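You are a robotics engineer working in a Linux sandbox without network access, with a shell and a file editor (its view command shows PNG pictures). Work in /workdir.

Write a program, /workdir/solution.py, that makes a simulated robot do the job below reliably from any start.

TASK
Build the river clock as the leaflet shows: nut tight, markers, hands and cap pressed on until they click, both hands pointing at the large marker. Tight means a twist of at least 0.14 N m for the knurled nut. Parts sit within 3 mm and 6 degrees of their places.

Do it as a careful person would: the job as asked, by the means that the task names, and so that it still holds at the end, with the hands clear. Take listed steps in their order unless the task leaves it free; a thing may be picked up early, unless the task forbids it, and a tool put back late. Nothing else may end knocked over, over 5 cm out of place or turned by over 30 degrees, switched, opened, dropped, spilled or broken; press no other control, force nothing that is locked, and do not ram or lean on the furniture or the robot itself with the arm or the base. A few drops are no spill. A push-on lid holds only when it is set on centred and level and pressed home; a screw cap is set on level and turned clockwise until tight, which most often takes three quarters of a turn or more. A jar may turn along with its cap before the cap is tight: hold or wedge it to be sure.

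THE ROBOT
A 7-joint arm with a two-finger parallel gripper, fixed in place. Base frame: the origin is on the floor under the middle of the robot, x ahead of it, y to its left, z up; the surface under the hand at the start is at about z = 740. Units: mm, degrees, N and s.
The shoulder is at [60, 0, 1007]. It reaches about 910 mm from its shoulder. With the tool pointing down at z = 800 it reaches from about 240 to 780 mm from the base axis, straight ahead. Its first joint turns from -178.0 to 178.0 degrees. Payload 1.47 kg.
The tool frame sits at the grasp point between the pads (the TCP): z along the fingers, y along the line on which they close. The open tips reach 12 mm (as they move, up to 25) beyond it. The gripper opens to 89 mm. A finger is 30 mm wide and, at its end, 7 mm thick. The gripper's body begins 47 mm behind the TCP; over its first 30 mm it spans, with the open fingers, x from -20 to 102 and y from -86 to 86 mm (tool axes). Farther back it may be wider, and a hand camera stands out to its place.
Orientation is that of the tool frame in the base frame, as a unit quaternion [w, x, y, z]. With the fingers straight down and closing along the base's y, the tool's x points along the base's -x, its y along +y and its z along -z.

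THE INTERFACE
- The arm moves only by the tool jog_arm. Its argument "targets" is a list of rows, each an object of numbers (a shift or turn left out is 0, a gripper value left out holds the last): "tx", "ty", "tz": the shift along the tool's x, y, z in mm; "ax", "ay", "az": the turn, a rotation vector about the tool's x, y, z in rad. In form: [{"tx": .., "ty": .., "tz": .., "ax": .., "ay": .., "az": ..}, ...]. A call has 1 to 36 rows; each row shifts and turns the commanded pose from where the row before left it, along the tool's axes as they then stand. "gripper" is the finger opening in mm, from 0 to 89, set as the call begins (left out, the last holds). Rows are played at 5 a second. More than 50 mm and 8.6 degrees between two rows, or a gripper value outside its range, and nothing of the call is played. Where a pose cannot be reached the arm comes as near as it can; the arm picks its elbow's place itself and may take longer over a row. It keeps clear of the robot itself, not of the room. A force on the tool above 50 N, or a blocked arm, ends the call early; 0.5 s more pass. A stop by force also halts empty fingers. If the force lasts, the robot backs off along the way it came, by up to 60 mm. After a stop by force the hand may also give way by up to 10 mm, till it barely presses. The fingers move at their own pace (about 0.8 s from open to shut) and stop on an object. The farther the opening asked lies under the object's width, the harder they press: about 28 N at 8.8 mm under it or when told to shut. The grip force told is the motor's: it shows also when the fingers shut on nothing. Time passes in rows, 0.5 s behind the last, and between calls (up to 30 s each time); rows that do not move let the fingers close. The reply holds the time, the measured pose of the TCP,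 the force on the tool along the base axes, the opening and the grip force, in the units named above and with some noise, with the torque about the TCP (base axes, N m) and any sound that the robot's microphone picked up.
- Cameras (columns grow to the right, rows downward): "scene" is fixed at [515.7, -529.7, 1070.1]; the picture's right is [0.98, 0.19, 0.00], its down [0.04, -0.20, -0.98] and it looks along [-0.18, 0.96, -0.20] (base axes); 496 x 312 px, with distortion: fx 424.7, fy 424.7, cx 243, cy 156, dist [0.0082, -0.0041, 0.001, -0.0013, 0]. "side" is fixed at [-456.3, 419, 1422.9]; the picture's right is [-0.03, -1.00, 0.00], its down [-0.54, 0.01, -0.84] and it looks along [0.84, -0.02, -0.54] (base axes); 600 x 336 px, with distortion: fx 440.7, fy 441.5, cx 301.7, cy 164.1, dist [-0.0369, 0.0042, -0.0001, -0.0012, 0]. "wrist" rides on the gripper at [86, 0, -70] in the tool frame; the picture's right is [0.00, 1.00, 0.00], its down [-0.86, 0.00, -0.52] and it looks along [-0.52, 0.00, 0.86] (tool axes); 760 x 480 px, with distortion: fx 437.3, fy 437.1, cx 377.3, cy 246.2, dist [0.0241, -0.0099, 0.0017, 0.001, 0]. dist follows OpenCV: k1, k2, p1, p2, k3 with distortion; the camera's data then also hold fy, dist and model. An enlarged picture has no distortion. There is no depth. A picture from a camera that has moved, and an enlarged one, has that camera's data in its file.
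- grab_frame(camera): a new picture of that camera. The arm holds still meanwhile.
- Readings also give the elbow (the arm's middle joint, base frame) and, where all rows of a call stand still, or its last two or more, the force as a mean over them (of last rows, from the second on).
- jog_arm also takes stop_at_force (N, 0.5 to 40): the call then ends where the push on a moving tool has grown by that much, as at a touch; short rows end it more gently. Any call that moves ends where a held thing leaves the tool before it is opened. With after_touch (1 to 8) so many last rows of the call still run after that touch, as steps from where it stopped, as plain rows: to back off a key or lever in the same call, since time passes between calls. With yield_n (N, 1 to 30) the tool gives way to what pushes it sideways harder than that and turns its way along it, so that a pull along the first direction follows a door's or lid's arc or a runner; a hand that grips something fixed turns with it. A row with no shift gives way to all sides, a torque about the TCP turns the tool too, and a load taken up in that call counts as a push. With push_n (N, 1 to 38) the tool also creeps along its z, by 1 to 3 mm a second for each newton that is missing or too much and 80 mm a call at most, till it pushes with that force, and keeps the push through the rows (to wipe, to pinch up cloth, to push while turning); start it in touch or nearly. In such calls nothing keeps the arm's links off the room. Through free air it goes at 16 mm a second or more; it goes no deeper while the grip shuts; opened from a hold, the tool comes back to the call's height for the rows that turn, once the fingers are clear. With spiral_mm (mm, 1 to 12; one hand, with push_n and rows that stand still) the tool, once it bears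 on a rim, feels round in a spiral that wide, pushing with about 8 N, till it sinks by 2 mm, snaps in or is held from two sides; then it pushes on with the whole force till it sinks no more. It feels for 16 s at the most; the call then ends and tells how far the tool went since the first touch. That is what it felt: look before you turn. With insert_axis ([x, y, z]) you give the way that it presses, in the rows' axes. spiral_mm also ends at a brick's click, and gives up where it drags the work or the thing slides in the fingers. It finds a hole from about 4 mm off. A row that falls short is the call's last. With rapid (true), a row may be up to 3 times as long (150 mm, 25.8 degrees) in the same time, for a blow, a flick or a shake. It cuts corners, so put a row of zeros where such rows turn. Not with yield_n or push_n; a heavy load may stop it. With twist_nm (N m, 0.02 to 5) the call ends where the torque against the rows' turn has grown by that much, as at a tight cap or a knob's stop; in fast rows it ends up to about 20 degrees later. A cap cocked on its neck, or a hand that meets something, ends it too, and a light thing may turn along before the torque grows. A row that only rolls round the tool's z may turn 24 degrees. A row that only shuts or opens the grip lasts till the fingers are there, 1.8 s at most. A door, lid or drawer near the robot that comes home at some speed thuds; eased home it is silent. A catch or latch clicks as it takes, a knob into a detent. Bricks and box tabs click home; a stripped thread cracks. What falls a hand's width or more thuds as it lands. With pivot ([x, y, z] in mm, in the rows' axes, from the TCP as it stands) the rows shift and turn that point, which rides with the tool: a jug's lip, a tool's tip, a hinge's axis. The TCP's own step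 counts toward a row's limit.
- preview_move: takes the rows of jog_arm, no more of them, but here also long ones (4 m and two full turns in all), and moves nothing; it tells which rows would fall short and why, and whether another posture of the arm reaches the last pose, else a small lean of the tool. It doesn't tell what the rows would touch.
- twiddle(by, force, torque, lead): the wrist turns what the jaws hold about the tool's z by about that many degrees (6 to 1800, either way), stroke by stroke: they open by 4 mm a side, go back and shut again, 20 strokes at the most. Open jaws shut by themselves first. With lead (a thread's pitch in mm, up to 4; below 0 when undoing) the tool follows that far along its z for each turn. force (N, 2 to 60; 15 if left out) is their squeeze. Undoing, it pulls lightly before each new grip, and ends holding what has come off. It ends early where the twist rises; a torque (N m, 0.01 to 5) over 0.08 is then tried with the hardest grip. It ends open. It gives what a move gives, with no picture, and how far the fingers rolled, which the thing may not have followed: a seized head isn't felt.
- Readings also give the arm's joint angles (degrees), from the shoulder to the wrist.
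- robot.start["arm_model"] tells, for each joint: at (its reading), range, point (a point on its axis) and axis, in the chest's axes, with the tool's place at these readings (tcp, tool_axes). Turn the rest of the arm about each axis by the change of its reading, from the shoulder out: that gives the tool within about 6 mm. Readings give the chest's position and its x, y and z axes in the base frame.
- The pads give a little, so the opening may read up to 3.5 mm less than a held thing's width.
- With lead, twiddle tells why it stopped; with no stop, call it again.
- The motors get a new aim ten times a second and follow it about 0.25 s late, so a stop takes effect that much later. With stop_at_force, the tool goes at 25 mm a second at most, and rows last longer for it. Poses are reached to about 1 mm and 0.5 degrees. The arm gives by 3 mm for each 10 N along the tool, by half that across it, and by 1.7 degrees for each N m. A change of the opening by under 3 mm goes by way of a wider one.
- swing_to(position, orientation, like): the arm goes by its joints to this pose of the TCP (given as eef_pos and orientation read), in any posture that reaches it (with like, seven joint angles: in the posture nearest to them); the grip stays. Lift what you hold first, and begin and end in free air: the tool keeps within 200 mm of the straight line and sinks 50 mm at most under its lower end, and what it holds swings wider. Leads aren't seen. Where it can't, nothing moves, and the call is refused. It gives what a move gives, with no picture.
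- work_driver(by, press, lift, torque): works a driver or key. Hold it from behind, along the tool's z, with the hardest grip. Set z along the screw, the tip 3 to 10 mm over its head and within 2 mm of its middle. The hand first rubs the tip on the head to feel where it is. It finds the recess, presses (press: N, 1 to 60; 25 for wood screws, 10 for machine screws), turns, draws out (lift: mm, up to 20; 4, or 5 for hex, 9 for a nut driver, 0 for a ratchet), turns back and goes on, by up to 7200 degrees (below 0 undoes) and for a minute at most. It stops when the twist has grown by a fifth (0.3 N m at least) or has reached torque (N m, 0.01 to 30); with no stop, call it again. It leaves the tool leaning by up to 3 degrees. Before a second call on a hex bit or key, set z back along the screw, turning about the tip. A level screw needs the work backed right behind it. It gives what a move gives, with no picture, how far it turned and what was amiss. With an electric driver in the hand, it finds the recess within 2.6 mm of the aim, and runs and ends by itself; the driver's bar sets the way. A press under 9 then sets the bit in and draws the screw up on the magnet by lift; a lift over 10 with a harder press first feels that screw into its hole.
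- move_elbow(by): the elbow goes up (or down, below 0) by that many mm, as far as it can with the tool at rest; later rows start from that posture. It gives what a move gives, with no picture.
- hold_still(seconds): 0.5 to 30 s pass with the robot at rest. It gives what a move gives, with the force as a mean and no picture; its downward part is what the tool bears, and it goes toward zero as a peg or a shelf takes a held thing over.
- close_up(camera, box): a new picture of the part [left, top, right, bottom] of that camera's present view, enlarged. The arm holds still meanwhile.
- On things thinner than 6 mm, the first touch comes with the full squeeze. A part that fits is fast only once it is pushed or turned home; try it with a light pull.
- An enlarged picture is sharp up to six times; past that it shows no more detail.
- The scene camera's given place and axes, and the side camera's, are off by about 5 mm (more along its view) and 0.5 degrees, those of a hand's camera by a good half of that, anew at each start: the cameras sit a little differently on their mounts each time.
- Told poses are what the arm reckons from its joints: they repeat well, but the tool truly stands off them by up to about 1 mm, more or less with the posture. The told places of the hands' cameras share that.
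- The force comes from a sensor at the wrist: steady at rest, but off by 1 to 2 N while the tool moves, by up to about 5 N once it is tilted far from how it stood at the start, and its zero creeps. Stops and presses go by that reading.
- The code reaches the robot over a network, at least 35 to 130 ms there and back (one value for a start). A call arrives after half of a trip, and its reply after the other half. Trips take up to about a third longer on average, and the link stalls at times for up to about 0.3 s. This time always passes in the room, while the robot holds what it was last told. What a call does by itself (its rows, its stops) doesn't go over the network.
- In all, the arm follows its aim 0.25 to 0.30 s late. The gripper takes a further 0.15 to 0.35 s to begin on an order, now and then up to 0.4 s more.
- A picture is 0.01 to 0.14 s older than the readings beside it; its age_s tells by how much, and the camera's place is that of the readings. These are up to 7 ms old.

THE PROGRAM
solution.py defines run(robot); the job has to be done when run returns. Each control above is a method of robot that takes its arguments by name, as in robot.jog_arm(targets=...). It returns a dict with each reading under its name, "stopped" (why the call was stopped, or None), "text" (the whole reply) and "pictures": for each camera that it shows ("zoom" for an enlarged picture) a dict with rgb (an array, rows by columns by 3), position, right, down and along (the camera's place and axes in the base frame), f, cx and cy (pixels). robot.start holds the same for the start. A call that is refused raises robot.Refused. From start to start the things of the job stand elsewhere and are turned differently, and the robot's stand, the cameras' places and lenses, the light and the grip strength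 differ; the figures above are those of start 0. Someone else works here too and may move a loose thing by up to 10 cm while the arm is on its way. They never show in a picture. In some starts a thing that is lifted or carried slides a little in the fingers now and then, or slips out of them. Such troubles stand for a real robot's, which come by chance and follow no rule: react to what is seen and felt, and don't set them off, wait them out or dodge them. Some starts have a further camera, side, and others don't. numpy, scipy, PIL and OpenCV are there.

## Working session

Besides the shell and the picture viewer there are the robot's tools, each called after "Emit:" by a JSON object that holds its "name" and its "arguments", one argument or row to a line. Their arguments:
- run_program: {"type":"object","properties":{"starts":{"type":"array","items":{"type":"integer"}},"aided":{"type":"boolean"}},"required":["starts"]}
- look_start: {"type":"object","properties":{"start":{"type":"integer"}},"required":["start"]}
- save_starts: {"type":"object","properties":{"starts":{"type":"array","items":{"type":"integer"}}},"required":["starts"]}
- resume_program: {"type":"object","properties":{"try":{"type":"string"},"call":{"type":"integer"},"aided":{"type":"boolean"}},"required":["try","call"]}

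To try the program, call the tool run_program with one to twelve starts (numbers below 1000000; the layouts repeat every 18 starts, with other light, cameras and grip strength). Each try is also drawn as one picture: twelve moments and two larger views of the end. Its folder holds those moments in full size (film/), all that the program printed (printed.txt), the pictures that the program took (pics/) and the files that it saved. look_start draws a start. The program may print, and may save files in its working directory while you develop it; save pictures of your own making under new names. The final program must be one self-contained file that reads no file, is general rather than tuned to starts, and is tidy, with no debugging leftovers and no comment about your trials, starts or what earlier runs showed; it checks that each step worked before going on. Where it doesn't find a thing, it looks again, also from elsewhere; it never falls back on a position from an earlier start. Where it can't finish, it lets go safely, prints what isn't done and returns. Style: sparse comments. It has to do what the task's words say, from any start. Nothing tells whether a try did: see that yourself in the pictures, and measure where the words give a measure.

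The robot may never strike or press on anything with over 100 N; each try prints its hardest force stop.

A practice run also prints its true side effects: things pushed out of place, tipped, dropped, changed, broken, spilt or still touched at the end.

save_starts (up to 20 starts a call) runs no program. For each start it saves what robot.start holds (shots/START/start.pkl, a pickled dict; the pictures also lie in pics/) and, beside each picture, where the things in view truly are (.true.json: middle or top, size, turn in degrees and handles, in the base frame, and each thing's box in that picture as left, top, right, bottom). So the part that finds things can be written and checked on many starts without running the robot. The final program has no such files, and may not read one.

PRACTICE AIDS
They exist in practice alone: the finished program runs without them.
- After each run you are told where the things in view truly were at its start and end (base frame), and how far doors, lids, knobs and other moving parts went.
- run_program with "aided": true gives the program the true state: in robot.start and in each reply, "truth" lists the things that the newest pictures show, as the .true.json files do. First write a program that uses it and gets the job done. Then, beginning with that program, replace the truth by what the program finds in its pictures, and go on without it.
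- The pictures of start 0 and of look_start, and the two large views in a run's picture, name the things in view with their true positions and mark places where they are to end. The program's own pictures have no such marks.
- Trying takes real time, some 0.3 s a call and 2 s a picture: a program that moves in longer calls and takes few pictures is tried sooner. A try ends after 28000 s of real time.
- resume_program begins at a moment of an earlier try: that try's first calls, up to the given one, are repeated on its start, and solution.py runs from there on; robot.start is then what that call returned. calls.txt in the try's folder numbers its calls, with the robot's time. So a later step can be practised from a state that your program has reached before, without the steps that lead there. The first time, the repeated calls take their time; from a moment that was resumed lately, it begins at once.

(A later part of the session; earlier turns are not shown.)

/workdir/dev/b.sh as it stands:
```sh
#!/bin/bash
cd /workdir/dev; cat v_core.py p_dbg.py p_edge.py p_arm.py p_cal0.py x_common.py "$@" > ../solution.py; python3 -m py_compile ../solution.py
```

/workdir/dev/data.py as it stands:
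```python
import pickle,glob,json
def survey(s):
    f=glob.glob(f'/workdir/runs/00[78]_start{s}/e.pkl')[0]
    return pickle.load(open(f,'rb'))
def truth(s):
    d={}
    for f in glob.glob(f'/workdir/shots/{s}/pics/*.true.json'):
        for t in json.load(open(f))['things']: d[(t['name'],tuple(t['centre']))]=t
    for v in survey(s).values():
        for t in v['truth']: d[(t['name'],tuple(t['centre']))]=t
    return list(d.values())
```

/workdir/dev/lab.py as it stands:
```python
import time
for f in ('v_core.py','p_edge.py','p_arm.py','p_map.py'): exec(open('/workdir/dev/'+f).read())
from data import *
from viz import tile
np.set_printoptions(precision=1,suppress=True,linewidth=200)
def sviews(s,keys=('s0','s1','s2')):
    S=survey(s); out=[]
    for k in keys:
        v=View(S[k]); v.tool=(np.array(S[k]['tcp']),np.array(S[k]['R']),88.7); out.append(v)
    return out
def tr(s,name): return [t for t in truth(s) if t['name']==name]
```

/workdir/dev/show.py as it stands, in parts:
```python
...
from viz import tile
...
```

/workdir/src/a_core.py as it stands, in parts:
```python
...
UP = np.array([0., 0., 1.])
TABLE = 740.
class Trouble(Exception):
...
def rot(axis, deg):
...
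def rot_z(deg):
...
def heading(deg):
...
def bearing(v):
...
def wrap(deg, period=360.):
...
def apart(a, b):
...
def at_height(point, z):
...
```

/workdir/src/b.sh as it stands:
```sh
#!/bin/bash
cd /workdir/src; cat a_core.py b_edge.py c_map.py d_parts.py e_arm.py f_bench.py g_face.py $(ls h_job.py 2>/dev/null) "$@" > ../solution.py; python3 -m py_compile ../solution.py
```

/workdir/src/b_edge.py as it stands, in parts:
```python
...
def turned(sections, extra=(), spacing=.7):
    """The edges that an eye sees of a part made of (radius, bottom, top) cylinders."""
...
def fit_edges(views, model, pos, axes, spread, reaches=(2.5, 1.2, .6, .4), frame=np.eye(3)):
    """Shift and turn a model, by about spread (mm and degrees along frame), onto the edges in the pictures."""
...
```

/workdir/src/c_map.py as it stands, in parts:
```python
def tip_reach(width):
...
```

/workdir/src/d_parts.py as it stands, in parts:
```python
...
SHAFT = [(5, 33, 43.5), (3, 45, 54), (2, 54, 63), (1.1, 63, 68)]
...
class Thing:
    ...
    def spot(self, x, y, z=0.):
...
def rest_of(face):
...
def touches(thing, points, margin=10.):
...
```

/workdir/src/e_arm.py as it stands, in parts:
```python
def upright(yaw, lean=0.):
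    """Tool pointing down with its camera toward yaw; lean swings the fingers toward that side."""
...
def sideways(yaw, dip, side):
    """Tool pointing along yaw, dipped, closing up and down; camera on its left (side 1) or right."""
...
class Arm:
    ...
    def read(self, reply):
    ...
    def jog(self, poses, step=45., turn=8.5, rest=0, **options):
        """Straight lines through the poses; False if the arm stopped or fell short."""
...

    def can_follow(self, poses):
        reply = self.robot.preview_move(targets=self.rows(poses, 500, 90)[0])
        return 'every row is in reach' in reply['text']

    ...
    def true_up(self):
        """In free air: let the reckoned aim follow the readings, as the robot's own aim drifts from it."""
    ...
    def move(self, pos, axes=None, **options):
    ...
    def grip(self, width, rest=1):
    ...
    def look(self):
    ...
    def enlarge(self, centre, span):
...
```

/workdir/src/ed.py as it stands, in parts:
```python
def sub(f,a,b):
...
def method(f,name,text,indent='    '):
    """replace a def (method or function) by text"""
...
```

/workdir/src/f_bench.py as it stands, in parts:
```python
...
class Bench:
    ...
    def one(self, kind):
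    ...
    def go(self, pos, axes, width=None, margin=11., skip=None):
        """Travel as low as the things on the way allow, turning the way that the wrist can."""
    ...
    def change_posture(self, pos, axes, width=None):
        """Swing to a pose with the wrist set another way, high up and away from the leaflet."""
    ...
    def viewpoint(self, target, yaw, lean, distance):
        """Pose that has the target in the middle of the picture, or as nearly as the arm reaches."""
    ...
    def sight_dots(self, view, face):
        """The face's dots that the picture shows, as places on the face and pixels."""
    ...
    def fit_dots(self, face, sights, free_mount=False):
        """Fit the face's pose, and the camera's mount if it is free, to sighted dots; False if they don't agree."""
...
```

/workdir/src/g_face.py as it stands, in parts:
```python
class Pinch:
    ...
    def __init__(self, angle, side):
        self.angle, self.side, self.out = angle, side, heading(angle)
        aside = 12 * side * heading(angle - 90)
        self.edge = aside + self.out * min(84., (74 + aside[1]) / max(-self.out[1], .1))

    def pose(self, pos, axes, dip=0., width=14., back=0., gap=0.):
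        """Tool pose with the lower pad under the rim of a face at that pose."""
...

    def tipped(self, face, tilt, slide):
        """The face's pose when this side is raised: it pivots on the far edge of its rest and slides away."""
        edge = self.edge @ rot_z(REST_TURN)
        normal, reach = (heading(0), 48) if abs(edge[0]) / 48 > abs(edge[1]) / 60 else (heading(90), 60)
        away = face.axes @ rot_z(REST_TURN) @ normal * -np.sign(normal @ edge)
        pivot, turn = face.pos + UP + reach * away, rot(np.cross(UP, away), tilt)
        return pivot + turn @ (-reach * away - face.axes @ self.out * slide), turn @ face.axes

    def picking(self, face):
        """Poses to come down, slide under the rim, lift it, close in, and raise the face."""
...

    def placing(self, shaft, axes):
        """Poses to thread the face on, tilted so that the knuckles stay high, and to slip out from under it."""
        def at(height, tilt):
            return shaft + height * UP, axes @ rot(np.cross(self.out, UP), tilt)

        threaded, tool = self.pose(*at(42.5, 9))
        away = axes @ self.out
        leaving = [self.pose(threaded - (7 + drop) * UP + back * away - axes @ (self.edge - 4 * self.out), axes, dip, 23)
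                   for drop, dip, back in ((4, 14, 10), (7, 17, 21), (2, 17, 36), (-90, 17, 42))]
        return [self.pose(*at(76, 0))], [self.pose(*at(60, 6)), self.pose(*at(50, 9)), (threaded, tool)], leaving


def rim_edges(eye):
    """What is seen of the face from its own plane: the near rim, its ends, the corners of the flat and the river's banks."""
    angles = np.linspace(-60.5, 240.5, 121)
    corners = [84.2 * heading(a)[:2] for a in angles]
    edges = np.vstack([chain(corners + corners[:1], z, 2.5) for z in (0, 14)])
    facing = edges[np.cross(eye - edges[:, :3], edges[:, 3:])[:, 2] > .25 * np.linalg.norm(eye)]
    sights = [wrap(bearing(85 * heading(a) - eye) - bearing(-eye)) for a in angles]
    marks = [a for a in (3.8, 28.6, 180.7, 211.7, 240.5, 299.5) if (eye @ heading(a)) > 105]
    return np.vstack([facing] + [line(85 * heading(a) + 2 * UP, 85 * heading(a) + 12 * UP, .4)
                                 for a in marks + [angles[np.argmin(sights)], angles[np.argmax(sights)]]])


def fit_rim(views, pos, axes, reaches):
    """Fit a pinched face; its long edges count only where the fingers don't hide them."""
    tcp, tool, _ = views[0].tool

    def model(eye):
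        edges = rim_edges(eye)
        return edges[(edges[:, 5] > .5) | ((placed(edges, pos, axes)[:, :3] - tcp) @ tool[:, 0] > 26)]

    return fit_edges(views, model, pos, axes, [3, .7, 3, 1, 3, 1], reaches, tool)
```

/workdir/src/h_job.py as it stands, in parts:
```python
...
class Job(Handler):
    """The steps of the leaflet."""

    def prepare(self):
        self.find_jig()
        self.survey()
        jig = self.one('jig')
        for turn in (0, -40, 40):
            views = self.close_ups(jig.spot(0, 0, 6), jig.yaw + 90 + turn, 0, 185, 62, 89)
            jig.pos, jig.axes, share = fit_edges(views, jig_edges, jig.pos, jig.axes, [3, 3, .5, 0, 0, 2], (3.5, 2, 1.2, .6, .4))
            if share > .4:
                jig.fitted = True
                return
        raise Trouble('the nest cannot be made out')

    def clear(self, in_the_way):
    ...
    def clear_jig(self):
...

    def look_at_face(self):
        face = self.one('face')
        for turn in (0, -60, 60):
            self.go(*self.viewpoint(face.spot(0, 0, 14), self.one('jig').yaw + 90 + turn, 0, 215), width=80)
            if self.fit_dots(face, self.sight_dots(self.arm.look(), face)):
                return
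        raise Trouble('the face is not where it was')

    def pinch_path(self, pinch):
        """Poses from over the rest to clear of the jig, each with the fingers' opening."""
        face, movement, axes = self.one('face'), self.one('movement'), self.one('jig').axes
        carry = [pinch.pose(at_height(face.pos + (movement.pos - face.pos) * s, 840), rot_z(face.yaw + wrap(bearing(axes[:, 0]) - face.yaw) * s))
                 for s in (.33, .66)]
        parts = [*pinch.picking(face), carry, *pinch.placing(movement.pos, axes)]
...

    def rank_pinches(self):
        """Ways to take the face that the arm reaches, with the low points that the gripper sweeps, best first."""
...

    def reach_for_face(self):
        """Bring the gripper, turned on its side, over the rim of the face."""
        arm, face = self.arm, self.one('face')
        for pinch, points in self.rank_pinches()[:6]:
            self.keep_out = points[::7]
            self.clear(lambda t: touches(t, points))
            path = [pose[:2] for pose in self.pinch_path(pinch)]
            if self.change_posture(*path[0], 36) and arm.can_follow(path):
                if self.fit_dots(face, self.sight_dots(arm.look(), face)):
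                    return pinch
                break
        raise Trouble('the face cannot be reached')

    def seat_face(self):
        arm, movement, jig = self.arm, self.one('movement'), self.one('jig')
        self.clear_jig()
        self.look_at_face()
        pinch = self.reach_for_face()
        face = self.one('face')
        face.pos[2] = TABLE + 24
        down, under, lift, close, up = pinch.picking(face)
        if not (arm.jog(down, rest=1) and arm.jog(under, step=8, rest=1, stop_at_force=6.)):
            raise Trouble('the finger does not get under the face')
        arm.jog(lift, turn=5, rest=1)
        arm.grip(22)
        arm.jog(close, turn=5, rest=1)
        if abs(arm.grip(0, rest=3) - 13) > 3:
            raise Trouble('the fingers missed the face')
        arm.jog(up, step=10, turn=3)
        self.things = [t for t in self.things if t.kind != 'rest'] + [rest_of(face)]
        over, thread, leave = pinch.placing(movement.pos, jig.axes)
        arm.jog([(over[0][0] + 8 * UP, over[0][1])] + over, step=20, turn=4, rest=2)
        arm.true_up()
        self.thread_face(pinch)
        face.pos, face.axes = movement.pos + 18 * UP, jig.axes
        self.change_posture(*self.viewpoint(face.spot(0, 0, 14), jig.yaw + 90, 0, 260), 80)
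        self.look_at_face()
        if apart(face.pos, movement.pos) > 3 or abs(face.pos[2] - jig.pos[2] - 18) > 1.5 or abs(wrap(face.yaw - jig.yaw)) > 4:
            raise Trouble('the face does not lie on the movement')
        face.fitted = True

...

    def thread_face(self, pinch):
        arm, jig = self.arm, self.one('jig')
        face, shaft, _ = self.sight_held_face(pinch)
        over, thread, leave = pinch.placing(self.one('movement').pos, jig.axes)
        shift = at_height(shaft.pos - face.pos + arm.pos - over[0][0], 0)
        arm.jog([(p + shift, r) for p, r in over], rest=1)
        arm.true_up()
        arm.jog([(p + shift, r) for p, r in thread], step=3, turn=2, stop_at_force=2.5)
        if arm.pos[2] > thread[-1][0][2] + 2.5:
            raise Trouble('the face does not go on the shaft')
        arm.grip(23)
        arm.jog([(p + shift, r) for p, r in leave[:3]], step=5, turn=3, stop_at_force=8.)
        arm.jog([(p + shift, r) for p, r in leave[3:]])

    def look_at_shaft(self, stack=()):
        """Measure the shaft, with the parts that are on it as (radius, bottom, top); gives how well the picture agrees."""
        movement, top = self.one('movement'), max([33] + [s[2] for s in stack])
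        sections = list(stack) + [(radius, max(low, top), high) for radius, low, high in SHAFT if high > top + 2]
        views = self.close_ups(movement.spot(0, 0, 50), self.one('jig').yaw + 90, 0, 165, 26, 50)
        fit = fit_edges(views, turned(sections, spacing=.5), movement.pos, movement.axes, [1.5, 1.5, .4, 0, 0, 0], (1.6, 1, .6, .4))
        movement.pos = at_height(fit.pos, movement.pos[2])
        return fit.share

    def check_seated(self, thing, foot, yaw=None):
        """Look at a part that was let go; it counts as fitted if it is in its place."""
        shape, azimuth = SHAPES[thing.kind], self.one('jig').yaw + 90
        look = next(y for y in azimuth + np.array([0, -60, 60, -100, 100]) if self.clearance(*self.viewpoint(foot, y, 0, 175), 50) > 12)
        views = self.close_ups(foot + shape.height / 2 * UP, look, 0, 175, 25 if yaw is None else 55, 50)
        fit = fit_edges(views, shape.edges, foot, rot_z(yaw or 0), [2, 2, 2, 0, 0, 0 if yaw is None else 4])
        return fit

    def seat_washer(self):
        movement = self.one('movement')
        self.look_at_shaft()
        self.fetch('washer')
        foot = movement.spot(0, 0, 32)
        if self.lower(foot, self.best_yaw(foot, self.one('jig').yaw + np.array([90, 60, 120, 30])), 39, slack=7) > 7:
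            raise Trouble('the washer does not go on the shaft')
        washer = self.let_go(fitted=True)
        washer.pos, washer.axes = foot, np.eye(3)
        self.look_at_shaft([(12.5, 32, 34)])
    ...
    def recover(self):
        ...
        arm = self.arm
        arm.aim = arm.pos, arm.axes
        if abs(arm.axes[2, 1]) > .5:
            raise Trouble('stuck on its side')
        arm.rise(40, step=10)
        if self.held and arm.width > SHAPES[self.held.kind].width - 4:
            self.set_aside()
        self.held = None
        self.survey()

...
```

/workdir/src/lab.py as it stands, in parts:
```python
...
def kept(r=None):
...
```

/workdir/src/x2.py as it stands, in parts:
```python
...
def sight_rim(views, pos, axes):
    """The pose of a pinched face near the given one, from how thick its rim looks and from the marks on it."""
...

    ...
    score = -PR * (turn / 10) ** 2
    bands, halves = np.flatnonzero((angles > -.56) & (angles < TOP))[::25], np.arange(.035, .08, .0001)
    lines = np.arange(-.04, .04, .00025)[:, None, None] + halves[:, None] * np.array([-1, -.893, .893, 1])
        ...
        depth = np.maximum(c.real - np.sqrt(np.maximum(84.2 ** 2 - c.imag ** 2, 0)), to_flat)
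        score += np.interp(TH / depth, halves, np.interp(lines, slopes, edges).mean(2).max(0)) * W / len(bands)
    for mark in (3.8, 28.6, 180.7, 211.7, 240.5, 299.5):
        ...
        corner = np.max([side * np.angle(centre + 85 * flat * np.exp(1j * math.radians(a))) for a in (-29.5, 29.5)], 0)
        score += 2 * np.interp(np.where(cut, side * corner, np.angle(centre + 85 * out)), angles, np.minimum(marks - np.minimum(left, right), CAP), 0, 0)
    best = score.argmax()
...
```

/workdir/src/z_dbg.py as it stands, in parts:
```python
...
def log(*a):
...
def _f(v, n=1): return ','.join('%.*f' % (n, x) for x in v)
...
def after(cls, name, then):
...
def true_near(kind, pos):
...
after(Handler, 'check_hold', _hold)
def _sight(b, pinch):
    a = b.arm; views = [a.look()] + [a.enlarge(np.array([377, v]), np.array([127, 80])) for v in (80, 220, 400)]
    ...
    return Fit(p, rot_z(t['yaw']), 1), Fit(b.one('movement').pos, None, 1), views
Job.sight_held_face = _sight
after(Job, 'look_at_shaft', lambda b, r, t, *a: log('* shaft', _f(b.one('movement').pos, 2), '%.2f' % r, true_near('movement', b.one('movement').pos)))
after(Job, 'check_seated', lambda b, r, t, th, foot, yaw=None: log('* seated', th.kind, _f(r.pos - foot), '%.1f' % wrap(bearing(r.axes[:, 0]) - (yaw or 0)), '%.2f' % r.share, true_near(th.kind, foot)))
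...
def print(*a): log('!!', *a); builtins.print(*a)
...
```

```bash
cd /workdir/src; cat > /tmp/e1.py <<'E'
exec(open('ed.py').read())
method('g_face.py','rim_edges','',indent='')
s=open('g_face.py').read()
s=s[:s.index('def fit_rim')].rstrip('\n')+'\n\n\n'
x=open('x2.py').read().replace('-PR *','-.1 *').replace('angles < TOP','angles < -.1').replace('TH / depth','7.05 / depth').replace('* W /','* 20 /').replace('right), CAP)','right), .2)')
open('g_face.py','w').write(s+x.rstrip('\n')+'\n')
sub('g_face.py',"""max(-self.out[1], .1))
""","""max(-self.out[1], .1))
        self.hold = self.pose(np.zeros(3), np.eye(3))
""")
sub('g_face.py',"""    def tipped(self""","""    def carrying(self, pos, axes):
        return pos + axes @ self.hold[0], axes @ self.hold[1]

    def tipped(self""")
method('g_face.py','placing','''
    def placing(self, shaft, axes):
        """Poses to thread the face on, tilted so that the knuckles stay high, and to slip out from under it."""
        over, *thread = [self.carrying(shaft + height * UP, axes @ rot(np.cross(self.out, UP), tilt))
                         for height, tilt in ((76, 0), (60, 6), (50, 9), (42.5, 9))]
        yaw = bearing(over[1][:, 2])
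        return [over], thread, [(thread[-1][0] + rise * UP - back * heading(yaw), sideways(yaw, dip, self.side))
                                for rise, dip, back in ((1, 14, 15), (-2, 17, 25), (3, 17, 40), (95, 17, 46))]
''')
sub('e_arm.py',"""    def can_follow(self""",'''    def feel(self, poses, force, step=4., **options):
        """Go down through the poses until something lasting is in the way; gives how far short the tool stays."""
        for _ in range(4):
            before = self.pos[2]
            ahead = [pose for pose in poses[:-1] if pose[0][2] < before] + poses[-1:]
            if self.jog(ahead, step, stop_at_force=force, **options) or before - self.pos[2] < 1 or self.pos[2] < poses[-1][0][2] + 1.5:
                break
        return self.pos[2] - poses[-1][0][2]

    def can_follow(self''')
for n in ('seat_face','sight_held_face'): method('h_job.py',n,'')
method('h_job.py','reach_for_face','''
    def reach_for_face(self):
        """Bring the gripper, turned on its side, over the rim of the face."""
        arm, face = self.arm, self.one('face')
        for pinch, points in [r for r in self.rank_pinches() if all(abs(r[0].angle - a) > 7 for a in self.pinched)][:6]:
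            self.keep_out = points[::7]
            self.clear(lambda t: touches(t, points))
            path = [pose[:2] for pose in self.pinch_path(pinch)]
            if self.change_posture(*path[0], 36) and arm.can_follow(path):
                self.pinched.append(pinch.angle)
                if not self.fit_dots(face, self.sight_dots(arm.look(), face)):
                    break
                face.pos[2] = TABLE + 24
                return pinch
        raise Trouble('the face cannot be reached')

    def carry_face(self, pinch):
        """Pinch the face and leave it on the shaft, or else back on its rest."""
        arm = self.arm
        down, under, lift, close, up = pinch.picking(self.one('face'))
        if arm.jog(down, rest=1) and arm.jog(under, step=8, rest=1, stop_at_force=6.):
            arm.jog(lift, turn=5, rest=1)
            arm.grip(22)
            arm.jog(close, turn=5, rest=1)
            if abs(arm.grip(0, rest=3) - 13) < 3:
                if arm.jog(up, step=10, turn=3) and self.thread_face(pinch):
                    return
                if arm.width < 10:
                    arm.jog([(arm.pos - 30 * arm.axes[:, 2] + rise * UP, arm.axes) for rise in (5, 90)], step=15)
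                    raise Trouble('the face slipped out of the fingers')
                arm.jog(up[::-1] + close, step=10, turn=3)
            arm.grip(22)
            arm.jog(lift[-1:], turn=5)
            arm.grip(36)
            arm.jog(lift[::-1], turn=5)
        arm.jog(under[:1] + down[::-1], step=15)
        raise Trouble('the face could not be brought onto the shaft')

    def sight_held_face(self, pinch):
        """Measure how the face sits in the pinch; gives the shaft's foot as the same pictures show it."""
        arm, movement = self.arm, self.one('movement')
        views = [arm.look()] + [arm.enlarge(np.array([377, row]), np.array([127, 80])) for row in (80, 220, 400)]
        axes = arm.axes @ pinch.hold[1].T
        pos, axes = sight_rim(views, arm.pos - axes @ pinch.hold[0], axes)
        pinch.hold = (arm.pos - pos) @ axes, axes.T @ arm.axes
        shaft = fit_edges(views[2:3], turned([(5, 19, 43.5)] + SHAFT[1:], spacing=.3), movement.pos, np.eye(3), [0, 3, 3, 0, 0, 0],
                          (3, 2, 1.2, .6, .4), rot_z(bearing(movement.pos - views[0].pos)))
        return at_height(shaft.pos, movement.pos[2]), heading(bearing(movement.pos - views[0].pos))
''')
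method('h_job.py','thread_face','''
    def thread_face(self, pinch):
        """Lower the held face over the shaft, feeling for it along the line of sight, and slip out from under it."""
        arm, jig, movement = self.arm, self.one('jig'), self.one('movement')
        (pos, tool), = pinch.placing(movement.pos, jig.axes)[0]
        if not arm.jog([(pos + 8 * UP, tool), (pos, tool)], step=20, turn=4, rest=2):
            return False
        arm.true_up()
        shaft, ray = self.sight_held_face(pinch)
        for along in (0, -2.5, 2.5, -5, 5):
            over, thread, leave = pinch.placing(shaft + along * ray, jig.axes)
            arm.jog(over, step=8, turn=3, rest=1)
            arm.true_up()
            short = arm.feel(thread, 4., step=3, turn=2)
            if arm.width < 10:
                return False
            if short < 5:
                face = self.one('face')
                self.things = [t for t in self.things if t.kind != 'rest'] + [rest_of(face)]
                face.pos, face.axes = movement.pos + 18 * UP, jig.axes
                arm.grip(23)
                arm.jog(leave[:3], step=5, turn=3, stop_at_force=8.)
                arm.jog(leave[2:])
                return True
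        arm.jog(over, step=8, turn=3)
        return False

    def face_is_seated(self):
        face, jig = self.one('face'), self.one('jig')
        return (self.sight_face() and apart(face.pos, self.one('movement').pos) < 3 and abs(face.pos[2] - jig.pos[2] - 18) < 1.5
                and abs(wrap(face.yaw - jig.yaw)) < 3.5)

    def square_face(self):
        """Push the flat into line with the sides of the open fingers, just over the fence."""
        arm, jig = self.arm, self.one('jig')
        axes, height = upright(jig.yaw + 90), 29.5 + tip_reach(66)
        self.go(jig.spot(0, -104, height + 22), axes, width=66)
        if arm.move(jig.spot(0, -104, height), step=8, stop_at_force=4.):
            arm.move(jig.spot(0, -87.5, height), step=1.5, stop_at_force=3.)
        arm.jog([(jig.spot(0, -100, height + rise), axes) for rise in (0, 30)], step=10)

    def seat_face(self):
        jig, movement = self.one('jig'), self.one('movement')
        if apart(self.one('face').pos, movement.pos) > 15:
            self.clear_jig()
            self.look_at_face()
            self.carry_face(self.reach_for_face())
            self.turn_upright()
        for _ in range(3):
            if self.face_is_seated():
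                self.one('face').fitted = True
                return
            self.square_face()
        raise Trouble('the face does not lie on the movement')

    def turn_upright(self):
        jig = self.one('jig')
        if abs(self.arm.axes[2, 1]) > .5 and not self.change_posture(*self.viewpoint(jig.spot(0, 0, 32), jig.yaw + 90, 0, 260), 80):
            raise Trouble('the wrist cannot be turned back')
''')
method('h_job.py','look_at_face','''
    def sight_face(self, turn=0):
        face = self.one('face')
        self.go(*self.viewpoint(face.spot(0, 0, 14), self.one('jig').yaw + 90 + turn, 0, 215), width=80)
        return self.fit_dots(face, self.sight_dots(self.arm.look(), face))

    def look_at_face(self):
        if not any(self.sight_face(turn) for turn in (0, -60, 60)):
            raise Trouble('the face is not where it was')
''')
sub('h_job.py','''    """The steps of the leaflet."""
''','''    """The steps of the leaflet."""

    def __init__(self, robot):
        super().__init__(robot)
        self.pinched = []
''')
sub('h_job.py',"""        if abs(arm.axes[2, 1]) > .5:
            raise Trouble('stuck on its side')
        arm.rise(40, step=10)
""","""        arm.rise(40, step=10)
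        self.turn_upright()
""")
sub('h_job.py',"carry = [pinch.pose(at_height","carry = [pinch.carrying(at_height")
s=open('z_dbg.py').read()
a=s.index('def _sight('); b=s.index("after(Job, 'look_at_shaft'")
s=s[:a]+'''def _sight(b, r, t, pinch):
    a = b.arm; axes = a.axes @ pinch.hold[1].T; p = a.pos - axes @ pinch.hold[0]; p0, a0 = pinch.pose(np.zeros(3), np.eye(3))
    log('* held face', pinch.angle, pinch.side, 'offset', _f((p - a.pos) @ a.axes + p0 @ a0), 'yaw %.1f' % bearing(axes[:, 0]), true_near('face', p), 'shaft', _f(r[0] - b.one('movement').pos), 'ray', _f(r[1]))
after(Job, 'sight_held_face', _sight)
'''+s[b:]
open('z_dbg.py','w').write(s)
E
python3 /tmp/e1.py; ./b.sh z_dbg.py; cd ..; grep -n "locate\|!!\|parts" runs/028_start110/log.txt | cut -c1-170 | head -40; cat runs/028_start110/printed.txt | cut -c1-200
```

```text
14:parts 6.5s
34:* locate True movement 681.4,227.5,738.8 39.0 axis 0.0,0.0,1.0 TRUE-est 0.6,0.5,1.2 yaw -141.0 tilt 0
83:* locate True washer 669.8,-25.1,765.2 0.0 axis 0.0,0.0,1.0 TRUE-est 0.2,1.1,0.8 yaw -133.0 tilt 0
103:* locate True nut 609.3,174.1,740.0 0.0 axis 0.0,0.0,1.0 TRUE-est 0.7,-0.1,-0.0 yaw -84.0 tilt 0
189:* locate True small marker 565.9,204.2,741.0 0.0 axis 0.0,0.0,1.0 TRUE-est 0.1,-0.2,-1.0 yaw 179.0 tilt 0
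211:* locate True large marker 507.5,58.2,740.8 0.0 axis 0.0,0.0,1.0 TRUE-est -0.5,-0.2,-0.8 yaw 108.0 tilt 0
214:* locate True cap 654.3,84.7,740.3 0.0 axis 0.0,0.0,1.0 TRUE-est 0.7,0.3,-0.3 yaw -156.0 tilt 0
217:* locate True small marker 684.7,27.4,740.7 0.0 axis 0.0,0.0,1.0 TRUE-est 0.3,0.6,-0.7 yaw 19.0 tilt 0
237:* locate False stud 754.8,150.8,740.0 0.0 axis 0.0,0.0,1.0 
241:parts 6.0s
261:* locate False stud 267.7,478.7,740.0 0.0 axis 0.0,0.0,1.0 
264:* locate True cap 361.9,531.7,746.0 32.2 axis 0.8,0.5,0.0 TRUE-est 293.1,-446.7,-6.0 yaw -156.0 tilt 0
267:* locate True small marker 728.0,90.0,745.5 45.2 axis 0.7,0.7,0.0 TRUE-est 6.0,8.0,-8.5 yaw -24.0 tilt 90
268:!! marker at 9: not upright
273:parts 6.2s
293:* locate True small marker 727.6,89.9,745.3 44.2 axis 0.7,0.7,0.0 TRUE-est 6.4,8.1,-8.3 yaw -24.0 tilt 90
294:!! marker at 9: not upright
299:parts 5.9s
319:* locate True small marker 727.9,90.2,745.6 43.9 axis 0.7,0.7,0.0 TRUE-est 6.1,7.8,-8.6 yaw -24.0 tilt 90
320:!! marker at 9: not upright
321:!! Stopped: not upright. Not done: marker at 9, marker at 12, hour hand, minute hand, cap.
marker at 9: not upright
marker at 9: not upright
marker at 9: not upright
Stopped: not upright. Not done: marker at 9, marker at 12, hour hand, minute hand, cap.
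```

```bash
cd /workdir/src; cat > /tmp/q.py <<'E'
from lab import *
K=kept('028_start110')
for k in K:
    T=[t for t in (k['truth'] or []) if t['name']=='small hour marker' and t['centre'][0]>700]
    print(k['name'],[(t['centre'],t['tilt']) for t in T])
E
cp /tmp/q.py q.py; python3 q.py | cut -c1-120; sed -n 228,240p ../runs/028_start110/log.txt | cut -c1-180; python3 show.py cols=2 w=520 run=028_start110 'locate stud:0'
```

```text
survey [([757.0, 151.0, 748.0], 0)]
prepare [([757.0, 151.0, 748.0], 0)]
locate movement [([757.0, 151.0, 748.0], 0)]
hold movement [([757.0, 151.0, 748.0], 0)]
hold movement [([757.0, 151.0, 748.0], 0)]
seat_movement [([757.0, 151.0, 748.0], 0)]
heldface [([757.0, 151.0, 748.0], 0)]
look_at_shaft [([757.0, 151.0, 748.0], 0)]
locate washer [([757.0, 151.0, 748.0], 0)]
hold washer [([757.0, 151.0, 748.0], 0)]
hold washer [([757.0, 151.0, 748.0], 0)]
look_at_shaft [([757.0, 151.0, 748.0], 0)]
locate nut [([757.0, 151.0, 748.0], 0)]
hold nut [([757.0, 151.0, 748.0], 0)]
hold nut [([757.0, 151.0, 748.0], 0)]
look_at_shaft [([757.0, 151.0, 748.0], 0)]
locate small marker [([757.0, 151.0, 748.0], 0)]
hold small marker [([757.0, 151.0, 748.0], 0)]
hold small marker [([757.0, 151.0, 748.0], 0)]
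check_seated [([757.0, 151.0, 748.0], 0)]
locate large marker [([757.0, 151.0, 748.0], 0)]
locate cap [([757.0, 151.0, 748.0], 0)]
locate small marker [([757.0, 151.0, 748.0], 0)]
hold small marker [([757.0, 151.0, 748.0], 0)]
hold small marker [([757.0, 151.0, 748.0], 0)]
check_seated [([757.0, 151.0, 748.0], 0)]
locate stud [([734.0, 98.0, 746.0], 90)]
survey [([734.0, 98.0, 746.0], 90)]
locate stud [([734.0, 98.0, 746.0], 90)]
locate cap [([734.0, 98.0, 746.0], 90)]
locate small marker [([734.0, 98.0, 746.0], 90)]
survey [([734.0, 98.0, 746.0], 90)]
locate small marker [([734.0, 98.0, 746.0], 90)]
survey [([734.0, 98.0, 746.0], 90)]
locate small marker [([734.0, 98.0, 746.0], 90)]
 #233 414 grip<let_go 439.9,270.3,811.3 y45.0,-0.3 d -0.1,0.0,0.0 F -0.1,-0.1,-0.0 T -0.01,-0.04,0.04 w 22.1 0
 #234 416 let_go<press_home 440.3,270.3,836.7 y45.0,-0.1 d 0.3,0.0,0.4 F -0.2,0.1,-0.1 T -0.03,-0.02,0.02 w 22.1 0
 #235 418 go<close_ups 438.8,274.5,865.9 y115.0,-0.1 d 0.1,0.0,-0.4 F -0.3,-0.1,-0.1 T 0.01,-0.04,0.01 w 50.0 0
 #237 422 go<close_ups 443.4,273.0,866.5 y44.7,0.1 d 0.0,-0.3,0.2 F -0.1,-0.2,-0.1 T 0.03,-0.05,0.02 w 50.0 0
* seated small marker 0.3,-0.1,-0.5 0.0 0.71 TRUE-est 0.8,0.5,-1.3 yaw 32.0 tilt 0
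 #239 423 go<look_at_face 501.1,331.6,899.1 y44.7,0.0 d -1.1,0.2,0.1 F 0.1,0.3,0.2 T -0.01,0.01,0.02 w 79.9 0
* face True 484.16,314.11,770.03 -45.31 [8] TRUE-est 0.9,-0.0,-0.0 yaw -45.0 tilt 0
 #241 427 go<close_ups 753.9,134.8,818.3 y82.2,12.3 d 1.0,-0.2,-0.4 F 0.2,-0.5,0.4 T -0.01,-0.05,0.02 w 40.1 0
 #243 430 go<close_ups 739.5,147.3,818.3 y12.4,12.2 d 0.1,0.1,-0.4 F -0.3,-0.4,-0.1 T 0.02,-0.03,0.03 w 40.1 0
* locate False stud 754.8,150.8,740.0 0.0 axis 0.0,0.0,1.0 
 #245 434 go<survey 718.9,-73.1,1136.0 y44.8,30.9 d -0.4,0.4,-0.2 F -0.5,-0.2,0.4 T -0.01,-0.04,0.04 w 88.7 0
 #247 437 go<survey 542.9,104.2,1136.4 y44.8,30.9 d 0.1,0.7,0.2 F -0.5,0.0,-0.1 T 0.00,-0.03,0.06 w 88.7 0
 #249 439 go<survey 358.6,287.1,1134.7 y45.1,31.0 d -0.6,-0.6,-1.5 F -0.5,0.1,0.3 T -0.01,-0.05,0.04 w 88.7 0
```

View /workdir/m1.png

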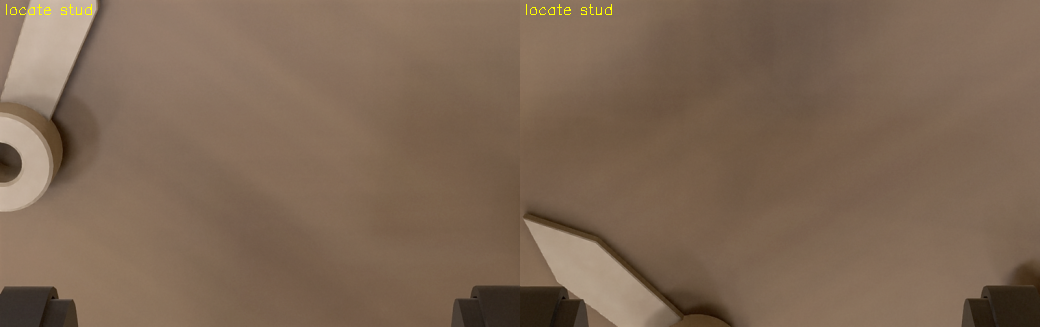

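```bash
cd /workdir/src; cat > z_face.py <<'E'
_steps = Job.steps
Job.steps = lambda self: _steps(self)[:2]
E
./b.sh z_dbg.py z_face.py
```

```text
(no output)
```

Emit:
{"name": "run_program", "arguments": {
  "starts": [108,109,118,119,124,23],
  "aided": true
}}

```text
start 108: the program ran to its end; ended at 250 s after 116 calls; force stops 0; side effects: none; picture: runs/029_start108/film.png
truly, at the start (base frame, mm): clock movement middle [204.0, 421.0, 774.0], turned 88.0 degrees; clock face middle [233.0, 632.0, 771.0], turned -24.0 degrees; washer middle [609.0, 173.0, 767.0], turned -123.0 degrees; large hour marker middle [436.0, 348.0, 748.0], turned -147.0 degrees; small hour marker middle [392.0, 399.0, 760.0], turned 54.0 degrees; small hour marker middle [397.0, 321.0, 748.0], turned -147.0 degrees; small hour marker middle [421.0, 153.0, 748.0], turned 34.0 degrees; knurled nut middle [520.0, 394.0, 744.0], turned -71.0 degrees; hour hand middle [666.0, 359.0, 744.0], turned 59.0 degrees; minute hand middle [587.0, 334.0, 744.0], turned -46.0 degrees; center cap middle [541.0, 357.0, 745.0], turned -52.0 degrees; drilled block middle [541.0, 217.0, 753.0], turned -33.0 degrees; leaflet middle [570.0, 634.0, 873.0], turned -39.0 degrees
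truly, at the end (base frame, mm): clock movement middle [378.0, 492.0, 786.0], turned 45.0 degrees; clock face middle [382.0, 497.0, 777.0], turned -42.0 degrees; washer middle [609.0, 173.0, 767.0], turned -123.0 degrees; large hour marker middle [436.0, 348.0, 748.0], turned -147.0 degrees; small hour marker middle [339.0, 320.0, 748.0], turned -7.0 degrees; small hour marker middle [397.0, 321.0, 748.0], turned -147.0 degrees; small hour marker middle [421.0, 153.0, 748.0], turned 34.0 degrees; knurled nut middle [520.0, 394.0, 744.0], turned -71.0 degrees; hour hand middle [666.0, 359.0, 744.0], turned 59.0 degrees; minute hand middle [587.0, 334.0, 744.0], turned -46.0 degrees; center cap middle [541.0, 357.0, 745.0], turned -52.0 degrees; leaflet middle [570.0, 634.0, 873.0], turned -39.0 degrees; drying rest middle [231.0, 627.0, 752.0], turned -36.0 degrees; drilled block middle [541.0, 217.0, 753.0], turned -33.0 degrees
movement: the movement does not go into the nest
The clock is built.

start 109: the program ran to its end; ended at 123 s after 72 calls; force stops 0; side effects: none; picture: runs/029_start109/film.png
truly, at the start (base frame, mm): clock movement middle [621.0, -61.0, 774.0], turned 46.0 degrees; clock face middle [178.0, 497.0, 771.0], turned -39.0 degrees; washer middle [548.0, 34.0, 767.0], turned -138.0 degrees; large hour marker middle [340.0, 119.0, 748.0], turned 1.0 degrees; small hour marker middle [307.0, 195.0, 748.0], turned -53.0 degrees; small hour marker middle [447.0, 9.0, 748.0], turned 76.0 degrees; small hour marker middle [523.0, 62.0, 758.0], turned -138.0 degrees; knurled nut middle [488.0, 205.0, 744.0], turned 0.0 degrees; hour hand middle [549.0, 147.0, 744.0], turned -84.0 degrees; minute hand middle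 [699.0, 263.0, 744.0], turned -48.0 degrees; center cap middle [578.0, 225.0, 745.0], turned 81.0 degrees; drilled block middle [494.0, 94.0, 753.0], turned -48.0 degrees
truly, at the end (base frame, mm): clock movement middle [379.0, 351.0, 786.0], turned 45.0 degrees; clock face middle [383.0, 355.0, 777.0], turned -48.0 degrees; washer middle [548.0, 34.0, 767.0], turned -138.0 degrees; large hour marker middle [340.0, 119.0, 748.0], turned 1.0 degrees; small hour marker middle [307.0, 195.0, 748.0], turned -53.0 degrees; small hour marker middle [447.0, 9.0, 748.0], turned 76.0 degrees; small hour marker middle [523.0, 62.0, 758.0], turned -138.0 degrees; knurled nut middle [488.0, 205.0, 744.0], turned 0.0 degrees; hour hand middle [549.0, 147.0, 744.0], turned -84.0 degrees; minute hand middle [699.0, 263.0, 744.0], turned -48.0 degrees; center cap middle [578.0, 225.0, 745.0], turned 81.0 degrees; leaflet middle [582.0, 502.0, 873.0], turned -42.0 degrees; drying rest middle [174.0, 493.0, 752.0], turned -51.0 degrees; drilled block middle [494.0, 94.0, 753.0], turned -48.0 degrees
The clock is built.

start 118: the program ran to its end; ended at 155 s after 78 calls; force stops 0; side effects: none; picture: runs/029_start118/film.png
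truly, at the start (base frame, mm): clock movement middle [434.0, 197.0, 774.0], turned 126.0 degrees; clock face middle [348.0, 566.0, 771.0], turned -60.0 degrees; washer middle [653.0, 49.0, 767.0], turned -139.0 degrees; large hour marker middle [645.0, 168.0, 748.0], turned -2.0 degrees; small hour marker middle [460.0, 126.0, 748.0], turned 139.0 degrees; small hour marker middle [732.0, 113.0, 748.0], turned 110.0 degrees; small hour marker middle [557.0, 80.0, 748.0], turned -132.0 degrees; knurled nut middle [608.0, 196.0, 744.0], turned 152.0 degrees; hour hand middle [687.0, 199.0, 744.0], turned -79.0 degrees; minute hand middle [835.0, 172.0, 744.0], turned -26.0 degrees; center cap middle [715.0, 272.0, 745.0], turned 26.0 degrees; drilled block middle [600.0, 110.0, 753.0], turned -49.0 degrees
truly, at the end (base frame, mm): clock movement middle [520.0, 351.0, 786.0], turned 135.0 degrees; clock face middle [524.0, 355.0, 777.0], turned -43.0 degrees; washer middle [653.0, 49.0, 767.0], turned -139.0 degrees; large hour marker middle [645.0, 168.0, 748.0], turned -2.0 degrees; small hour marker middle [460.0, 126.0, 748.0], turned 139.0 degrees; small hour marker middle [732.0, 113.0, 748.0], turned 110.0 degrees; small hour marker middle [557.0, 80.0, 748.0], turned -132.0 degrees; knurled nut middle [608.0, 196.0, 744.0], turned 152.0 degrees; hour hand middle [687.0, 199.0, 744.0], turned -79.0 degrees; minute hand middle [835.0, 172.0, 744.0], turned -26.0 degrees; center cap middle [715.0, 272.0, 745.0], turned 26.0 degrees; leaflet middle [699.0, 527.0, 873.0], turned -47.0 degrees; drilled block middle [600.0, 110.0, 753.0], turned -49.0 degrees; drying rest middle [343.0, 563.0, 752.0], turned -72.0 degrees
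The clock is built.

start 119: the program ran to its end; ended at 144 s after 87 calls; force stops 0; side effects: none; picture: runs/029_start119/film.png
truly, at the start (base frame, mm): clock movement middle [643.0, 101.0, 774.0], turned 128.0 degrees; clock face middle [278.0, 497.0, 771.0], turned -27.0 degrees; washer middle [600.0, 44.0, 767.0], turned -136.0 degrees; large hour marker middle [447.0, 82.0, 748.0], turned -163.0 degrees; small hour marker middle [455.0, 198.0, 748.0], turned 98.0 degrees; small hour marker middle [585.0, -10.0, 748.0], turned -163.0 degrees; small hour marker middle [517.0, 41.0, 748.0], turned 18.0 degrees; knurled nut middle [555.0, 241.0, 744.0], turned -118.0 degrees; hour hand middle [628.0, 253.0, 744.0], turned 24.0 degrees; minute hand middle [759.0, 242.0, 744.0], turned -52.0 degrees; center cap middle [542.0, 302.0, 745.0], turned 145.0 degrees; drying rest middle [276.0, 492.0, 752.0], turned -39.0 degrees; leaflet middle [547.0, 563.0, 873.0], turned -40.0 degrees
truly, at the end (base frame, mm): clock movement middle [414.0, 386.0, 786.0], turned 135.0 degrees; clock face middle [418.0, 391.0, 777.0], turned -43.0 degrees; washer middle [600.0, 44.0, 767.0], turned -136.0 degrees; large hour marker middle [447.0, 82.0, 748.0], turned -163.0 degrees; small hour marker middle [455.0, 198.0, 748.0], turned 98.0 degrees; small hour marker middle [585.0, -10.0, 748.0], turned -163.0 degrees; small hour marker middle [517.0, 41.0, 748.0], turned 18.0 degrees; knurled nut middle [555.0, 241.0, 744.0], turned -118.0 degrees; hour hand middle [628.0, 253.0, 744.0], turned 24.0 degrees; minute hand middle [759.0, 242.0, 744.0], turned -52.0 degrees; center cap middle [542.0, 302.0, 745.0], turned 145.0 degrees; leaflet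 middle [547.0, 563.0, 873.0], turned -40.0 degrees; drying rest middle [276.0, 492.0, 752.0], turned -39.0 degrees; drilled block middle [543.0, 102.0, 753.0], turned -46.0 degrees
The clock is built.

start 124: the program ran to its end; ended at 246 s after 118 calls; force stops 0; side effects: none; picture: runs/029_start124/film.png
truly, at the start (base frame, mm): clock movement middle [645.0, 103.0, 774.0], turned 37.0 degrees; clock face middle [313.0, 674.0, 771.0], turned -25.0 degrees; washer middle [616.0, 176.0, 767.0], turned -135.0 degrees; large hour marker middle [532.0, 260.0, 758.0], turned -135.0 degrees; small hour marker middle [426.0, 287.0, 748.0], turned -16.0 degrees; small hour marker middle [701.0, 231.0, 748.0], turned -62.0 degrees; small hour marker middle [466.0, 254.0, 748.0], turned 88.0 degrees; knurled nut middle [639.0, 398.0, 744.0], turned 148.0 degrees; hour hand middle [650.0, 326.0, 744.0], turned -84.0 degrees; minute hand middle [753.0, 403.0, 744.0], turned -16.0 degrees; center cap middle [532.0, 343.0, 745.0], turned -136.0 degrees; drilled block middle [559.0, 233.0, 753.0], turned -45.0 degrees
truly, at the end (base frame, mm): clock movement middle [449.0, 492.0, 786.0], turned 135.0 degrees; clock face middle [453.0, 497.0, 777.0], turned -44.0 degrees; washer middle [616.0, 176.0, 767.0], turned -135.0 degrees; large hour marker middle [532.0, 260.0, 758.0], turned -135.0 degrees; small hour marker middle [426.0, 287.0, 748.0], turned -16.0 degrees; small hour marker middle [701.0, 231.0, 748.0], turned -62.0 degrees; small hour marker middle [466.0, 254.0, 748.0], turned 88.0 degrees; knurled nut middle [639.0, 398.0, 744.0], turned 148.0 degrees; hour hand middle [650.0, 326.0, 744.0], turned -84.0 degrees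; minute hand middle [753.0, 403.0, 744.0], turned -16.0 degrees; center cap middle [532.0, 341.0, 745.0], turned -135.0 degrees; leaflet middle [645.0, 659.0, 873.0], turned -45.0 degrees; drying rest middle [310.0, 669.0, 752.0], turned -37.0 degrees; drilled block middle [559.0, 233.0, 753.0], turned -45.0 degrees
movement: the arm was stopped on its way
The clock is built.

start 23: the program ran to its end; ended at 125 s after 70 calls; force stops 0; side effects: none; picture: runs/029_start23/film.png
truly, at the start (base frame, mm): clock movement middle [533.0, 342.0, 774.0], turned -87.0 degrees; clock face middle [169.0, 555.0, 771.0], turned -71.0 degrees; washer middle [545.0, 105.0, 767.0], turned -135.0 degrees; large hour marker middle [412.0, 265.0, 748.0], turned -46.0 degrees; small hour marker middle [339.0, 160.0, 748.0], turned -45.0 degrees; small hour marker middle [491.0, 39.0, 748.0], turned -63.0 degrees; small hour marker middle [379.0, 143.0, 748.0], turned -68.0 degrees; knurled nut middle [359.0, 221.0, 744.0], turned 28.0 degrees; hour hand middle [575.0, 287.0, 744.0], turned -53.0 degrees; minute hand middle [684.0, 237.0, 744.0], turned -14.0 degrees; center cap middle [491.0, 272.0, 745.0], turned -123.0 degrees; drilled block middle [488.0, 163.0, 753.0], turned -45.0 degrees; drying rest middle [164.0, 553.0, 752.0], turned -83.0 degrees; leaflet middle [562.0, 540.0, 873.0], turned -45.0 degrees
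truly, at the end (base frame, mm): clock movement middle [378.0, 422.0, 786.0], turned 45.0 degrees; clock face middle [382.0, 426.0, 777.0], turned -43.0 degrees; washer middle [545.0, 105.0, 767.0], turned -135.0 degrees; large hour marker middle [412.0, 265.0, 748.0], turned -46.0 degrees; small hour marker middle [339.0, 160.0, 748.0], turned -45.0 degrees; small hour marker middle [491.0, 39.0, 748.0], turned -63.0 degrees; small hour marker middle [379.0, 143.0, 748.0], turned -68.0 degrees; knurled nut middle [359.0, 221.0, 744.0], turned 28.0 degrees; hour hand middle [575.0, 287.0, 744.0], turned -53.0 degrees; minute hand middle [684.0, 237.0, 744.0], turned -14.0 degrees; center cap middle [491.0, 272.0, 745.0], turned -123.0 degrees; leaflet middle [562.0, 540.0, 873.0], turned -45.0 degrees; drying rest middle [164.0, 553.0, 752.0], turned -83.0 degrees; drilled block middle [488.0, 163.0, 753.0], turned -45.0 degrees
The clock is built.
```

```bash
cd /workdir; for s in 108 109 118 119 124 23; do echo "== $s"; sed -n '/held face/,$p' runs/029_start$s/log.txt | grep "held face\|\* face\|feel\|square" | cut -c1-170; done
```

```text
== 108
* held face 240 -1 offset -2.2,0.0,2.8 yaw -44.0 TRUE-est 0.3,0.1,-2.7 yaw -44.0 tilt 1 shaft -0.2,0.2,0.0 ray 0.7,0.7,0.0
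 #108 237 feel<thread_face 300.7,457.9,814.2 y-76.1,-2.6 d -0.5,0.6,0.1 F 0.2,-0.5,-2.4 T -0.07,0.13,0.06 w 14.1 27
* face True 379.26,492.93,769.89 -42.40 [8] TRUE-est -0.9,-0.0,0.1 yaw -42.0 tilt 0
== 109
* held face 195 1 offset -1.8,-0.0,1.6 yaw -45.6 TRUE-est 1.4,0.4,-1.7 yaw -46.0 tilt 1 shaft -0.9,-0.5,0.0 ray 0.5,-0.9,0.0
 #64 112 feel<thread_face 307.4,404.3,814.6 y60.2,3.7 d -0.1,0.3,-0.3 F 0.3,0.5,-1.7 T 0.16,0.24,-0.07 w 13.9 28
* face True 378.50,350.47,770.03 -47.72 [8] TRUE-est 0.4,0.9,-0.0 yaw -48.0 tilt 0
== 118
* held face 240 -1 offset -1.8,0.0,2.8 yaw -44.7 TRUE-est 0.8,-0.0,-0.4 yaw -45.0 tilt 0 shaft -0.5,0.5,0.0 ray 0.7,0.7,0.0
 #64 131 feel<thread_face 440.7,316.6,814.3 y-75.8,1.1 d -0.3,-0.4,0.1 F 1.9,-0.4,-3.5 T -0.02,0.02,0.14 w 13.9 28
* face False 518.91,349.96,769.47 -40.73 [7] TRUE-est 1.5,1.9,-0.5 yaw -41.0 tilt 2
 #73 147 go<square_face 445.6,276.1,822.5 y44.8,0.1 d 0.3,-0.3,0.0 F -0.0,0.0,-0.3 T -0.07,0.02,0.01 w 65.7 0
 #74 148 square_face<seat_face 444.9,276.1,799.8 y44.8,0.0 d -0.4,-0.3,-0.7 F -0.1,0.1,0.1 T -0.01,-0.02,0.01 w 65.7 0
 #75 151 square_face<seat_face 455.7,286.4,800.1 y44.8,0.1 d -1.3,-1.6,-0.4 F -0.2,-0.2,0.0 T 0.02,-0.04,0.01 w 65.7 0 stopped in row 12: TOUCH
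 #76 153 square_face<seat_face 447.4,279.0,830.7 y44.8,0.1 d -0.8,-0.2,0.2 F 0.0,0.0,-0.7 T -0.02,0.00,0.01 w 65.7 0
* face True 519.60,350.87,769.87 -42.71 [8] TRUE-est 0.6,0.1,0.1 yaw -43.0 tilt 0
== 119
* held face 240 -1 offset -0.2,0.0,5.2 yaw -45.4 TRUE-est -2.4,1.7,-2.7 yaw -44.0 tilt 1 shaft 0.3,-0.3,0.0 ray 0.7,0.7,0.0
 #66 112 feel<thread_face 336.9,350.6,814.8 y-75.6,-4.7 d 0.2,0.5,-0.4 F 0.2,-0.2,-2.4 T -0.08,0.16,-0.02 w 14.0 20
* face False 414.80,385.51,770.07 -39.27 [7] TRUE-est -0.3,1.3,-2.1 yaw -40.0 tilt 3
 #75 126 go<square_face 341.3,311.7,823.0 y44.8,0.3 d -0.1,0.1,-0.1 F -0.2,-0.1,-0.5 T -0.01,0.01,0.00 w 66.0 0
 #76 128 square_face<seat_face 341.6,311.3,800.5 y44.8,0.1 d 0.2,-0.3,-0.6 F -0.2,-0.2,-0.4 T 0.03,-0.03,0.01 w 66.0 0
 #77 131 square_face<seat_face 351.4,321.3,800.3 y45.0,0.0 d -1.7,-1.9,-0.8 F -0.6,-0.5,-0.5 T 0.04,-0.02,0.02 w 66.0 0 stopped in row 11: TOUCH
 #78 132 square_face<seat_face 344.1,314.3,831.3 y44.4,0.0 d -0.1,-0.2,0.2 F -0.4,-0.3,-0.6 T 0.03,-0.03,0.01 w 66.0 0
* face True 415.89,386.46,770.04 -41.66 [7] TRUE-est -1.5,0.4,-0.0 yaw -41.0 tilt 0
 #81 136 go<square_face 341.4,311.8,823.5 y44.4,0.0 d 0.0,0.2,0.4 F -0.3,-0.1,-0.5 T 0.02,0.02,0.00 w 66.0 0
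 #82 137 square_face<seat_face 341.7,312.3,800.9 y44.4,0.0 d 0.3,0.7,-0.2 F -0.2,0.0,0.1 T 0.00,-0.02,0.00 w 66.0 0
 #83 140 square_face<seat_face 351.1,322.2,800.7 y44.5,0.0 d -2.0,-1.0,-0.4 F -0.8,-0.5,-0.3 T 0.03,0.02,0.03 w 66.0 0 stopped in row 11: TOUCH
 #84 142 square_face<seat_face 344.8,314.2,832.0 y45.0,0.1 d 0.6,-0.3,0.9 F -0.1,-0.3,-0.5 T 0.03,-0.01,0.00 w 66.0 0
* face True 415.71,386.00,770.06 -43.09 [7] TRUE-est -1.5,1.0,-0.1 yaw -43.0 tilt 0
== 124
* held face 240 -1 offset -1.4,-0.0,4.4 yaw -44.0 TRUE-est 2.2,1.3,-1.4 yaw -44.0 tilt 1 shaft 0.3,-0.2,0.0 ray 0.7,0.7,0.0
 #109 232 feel<thread_face 368.3,458.1,816.1 y-75.1,3.5 d 0.0,-0.1,2.1 F -0.1,1.0,0.8 T -0.14,0.53,-0.21 w 14.1 28 stopped in row 9: TOUCH
 #110 234 feel<thread_face 368.2,458.3,814.6 y-75.3,1.9 d -0.1,0.1,0.6 F -0.3,1.3,0.4 T -0.16,0.58,-0.22 w 14.1 28 stopped in row 1: TOUCH
* face True 447.68,492.76,770.31 -43.36 [8] TRUE-est 1.5,0.3,-0.3 yaw -44.0 tilt 0
== 23
* held face 240 -1 offset -2.2,-0.0,4.0 yaw -44.5 TRUE-est 0.5,-0.1,0.1 yaw -44.0 tilt 0 shaft -0.1,0.1,0.0 ray 0.7,0.7,0.0
 #62 112 feel<thread_face 300.3,386.5,814.6 y-76.7,-9.3 d 0.1,-0.4,-0.1 F 1.6,-1.6,0.8 T -0.16,0.65,0.30 w 14.1 28
* face True 377.85,422.24,770.17 -42.44 [8] TRUE-est 0.4,-0.3,-0.2 yaw -43.0 tilt 0
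```

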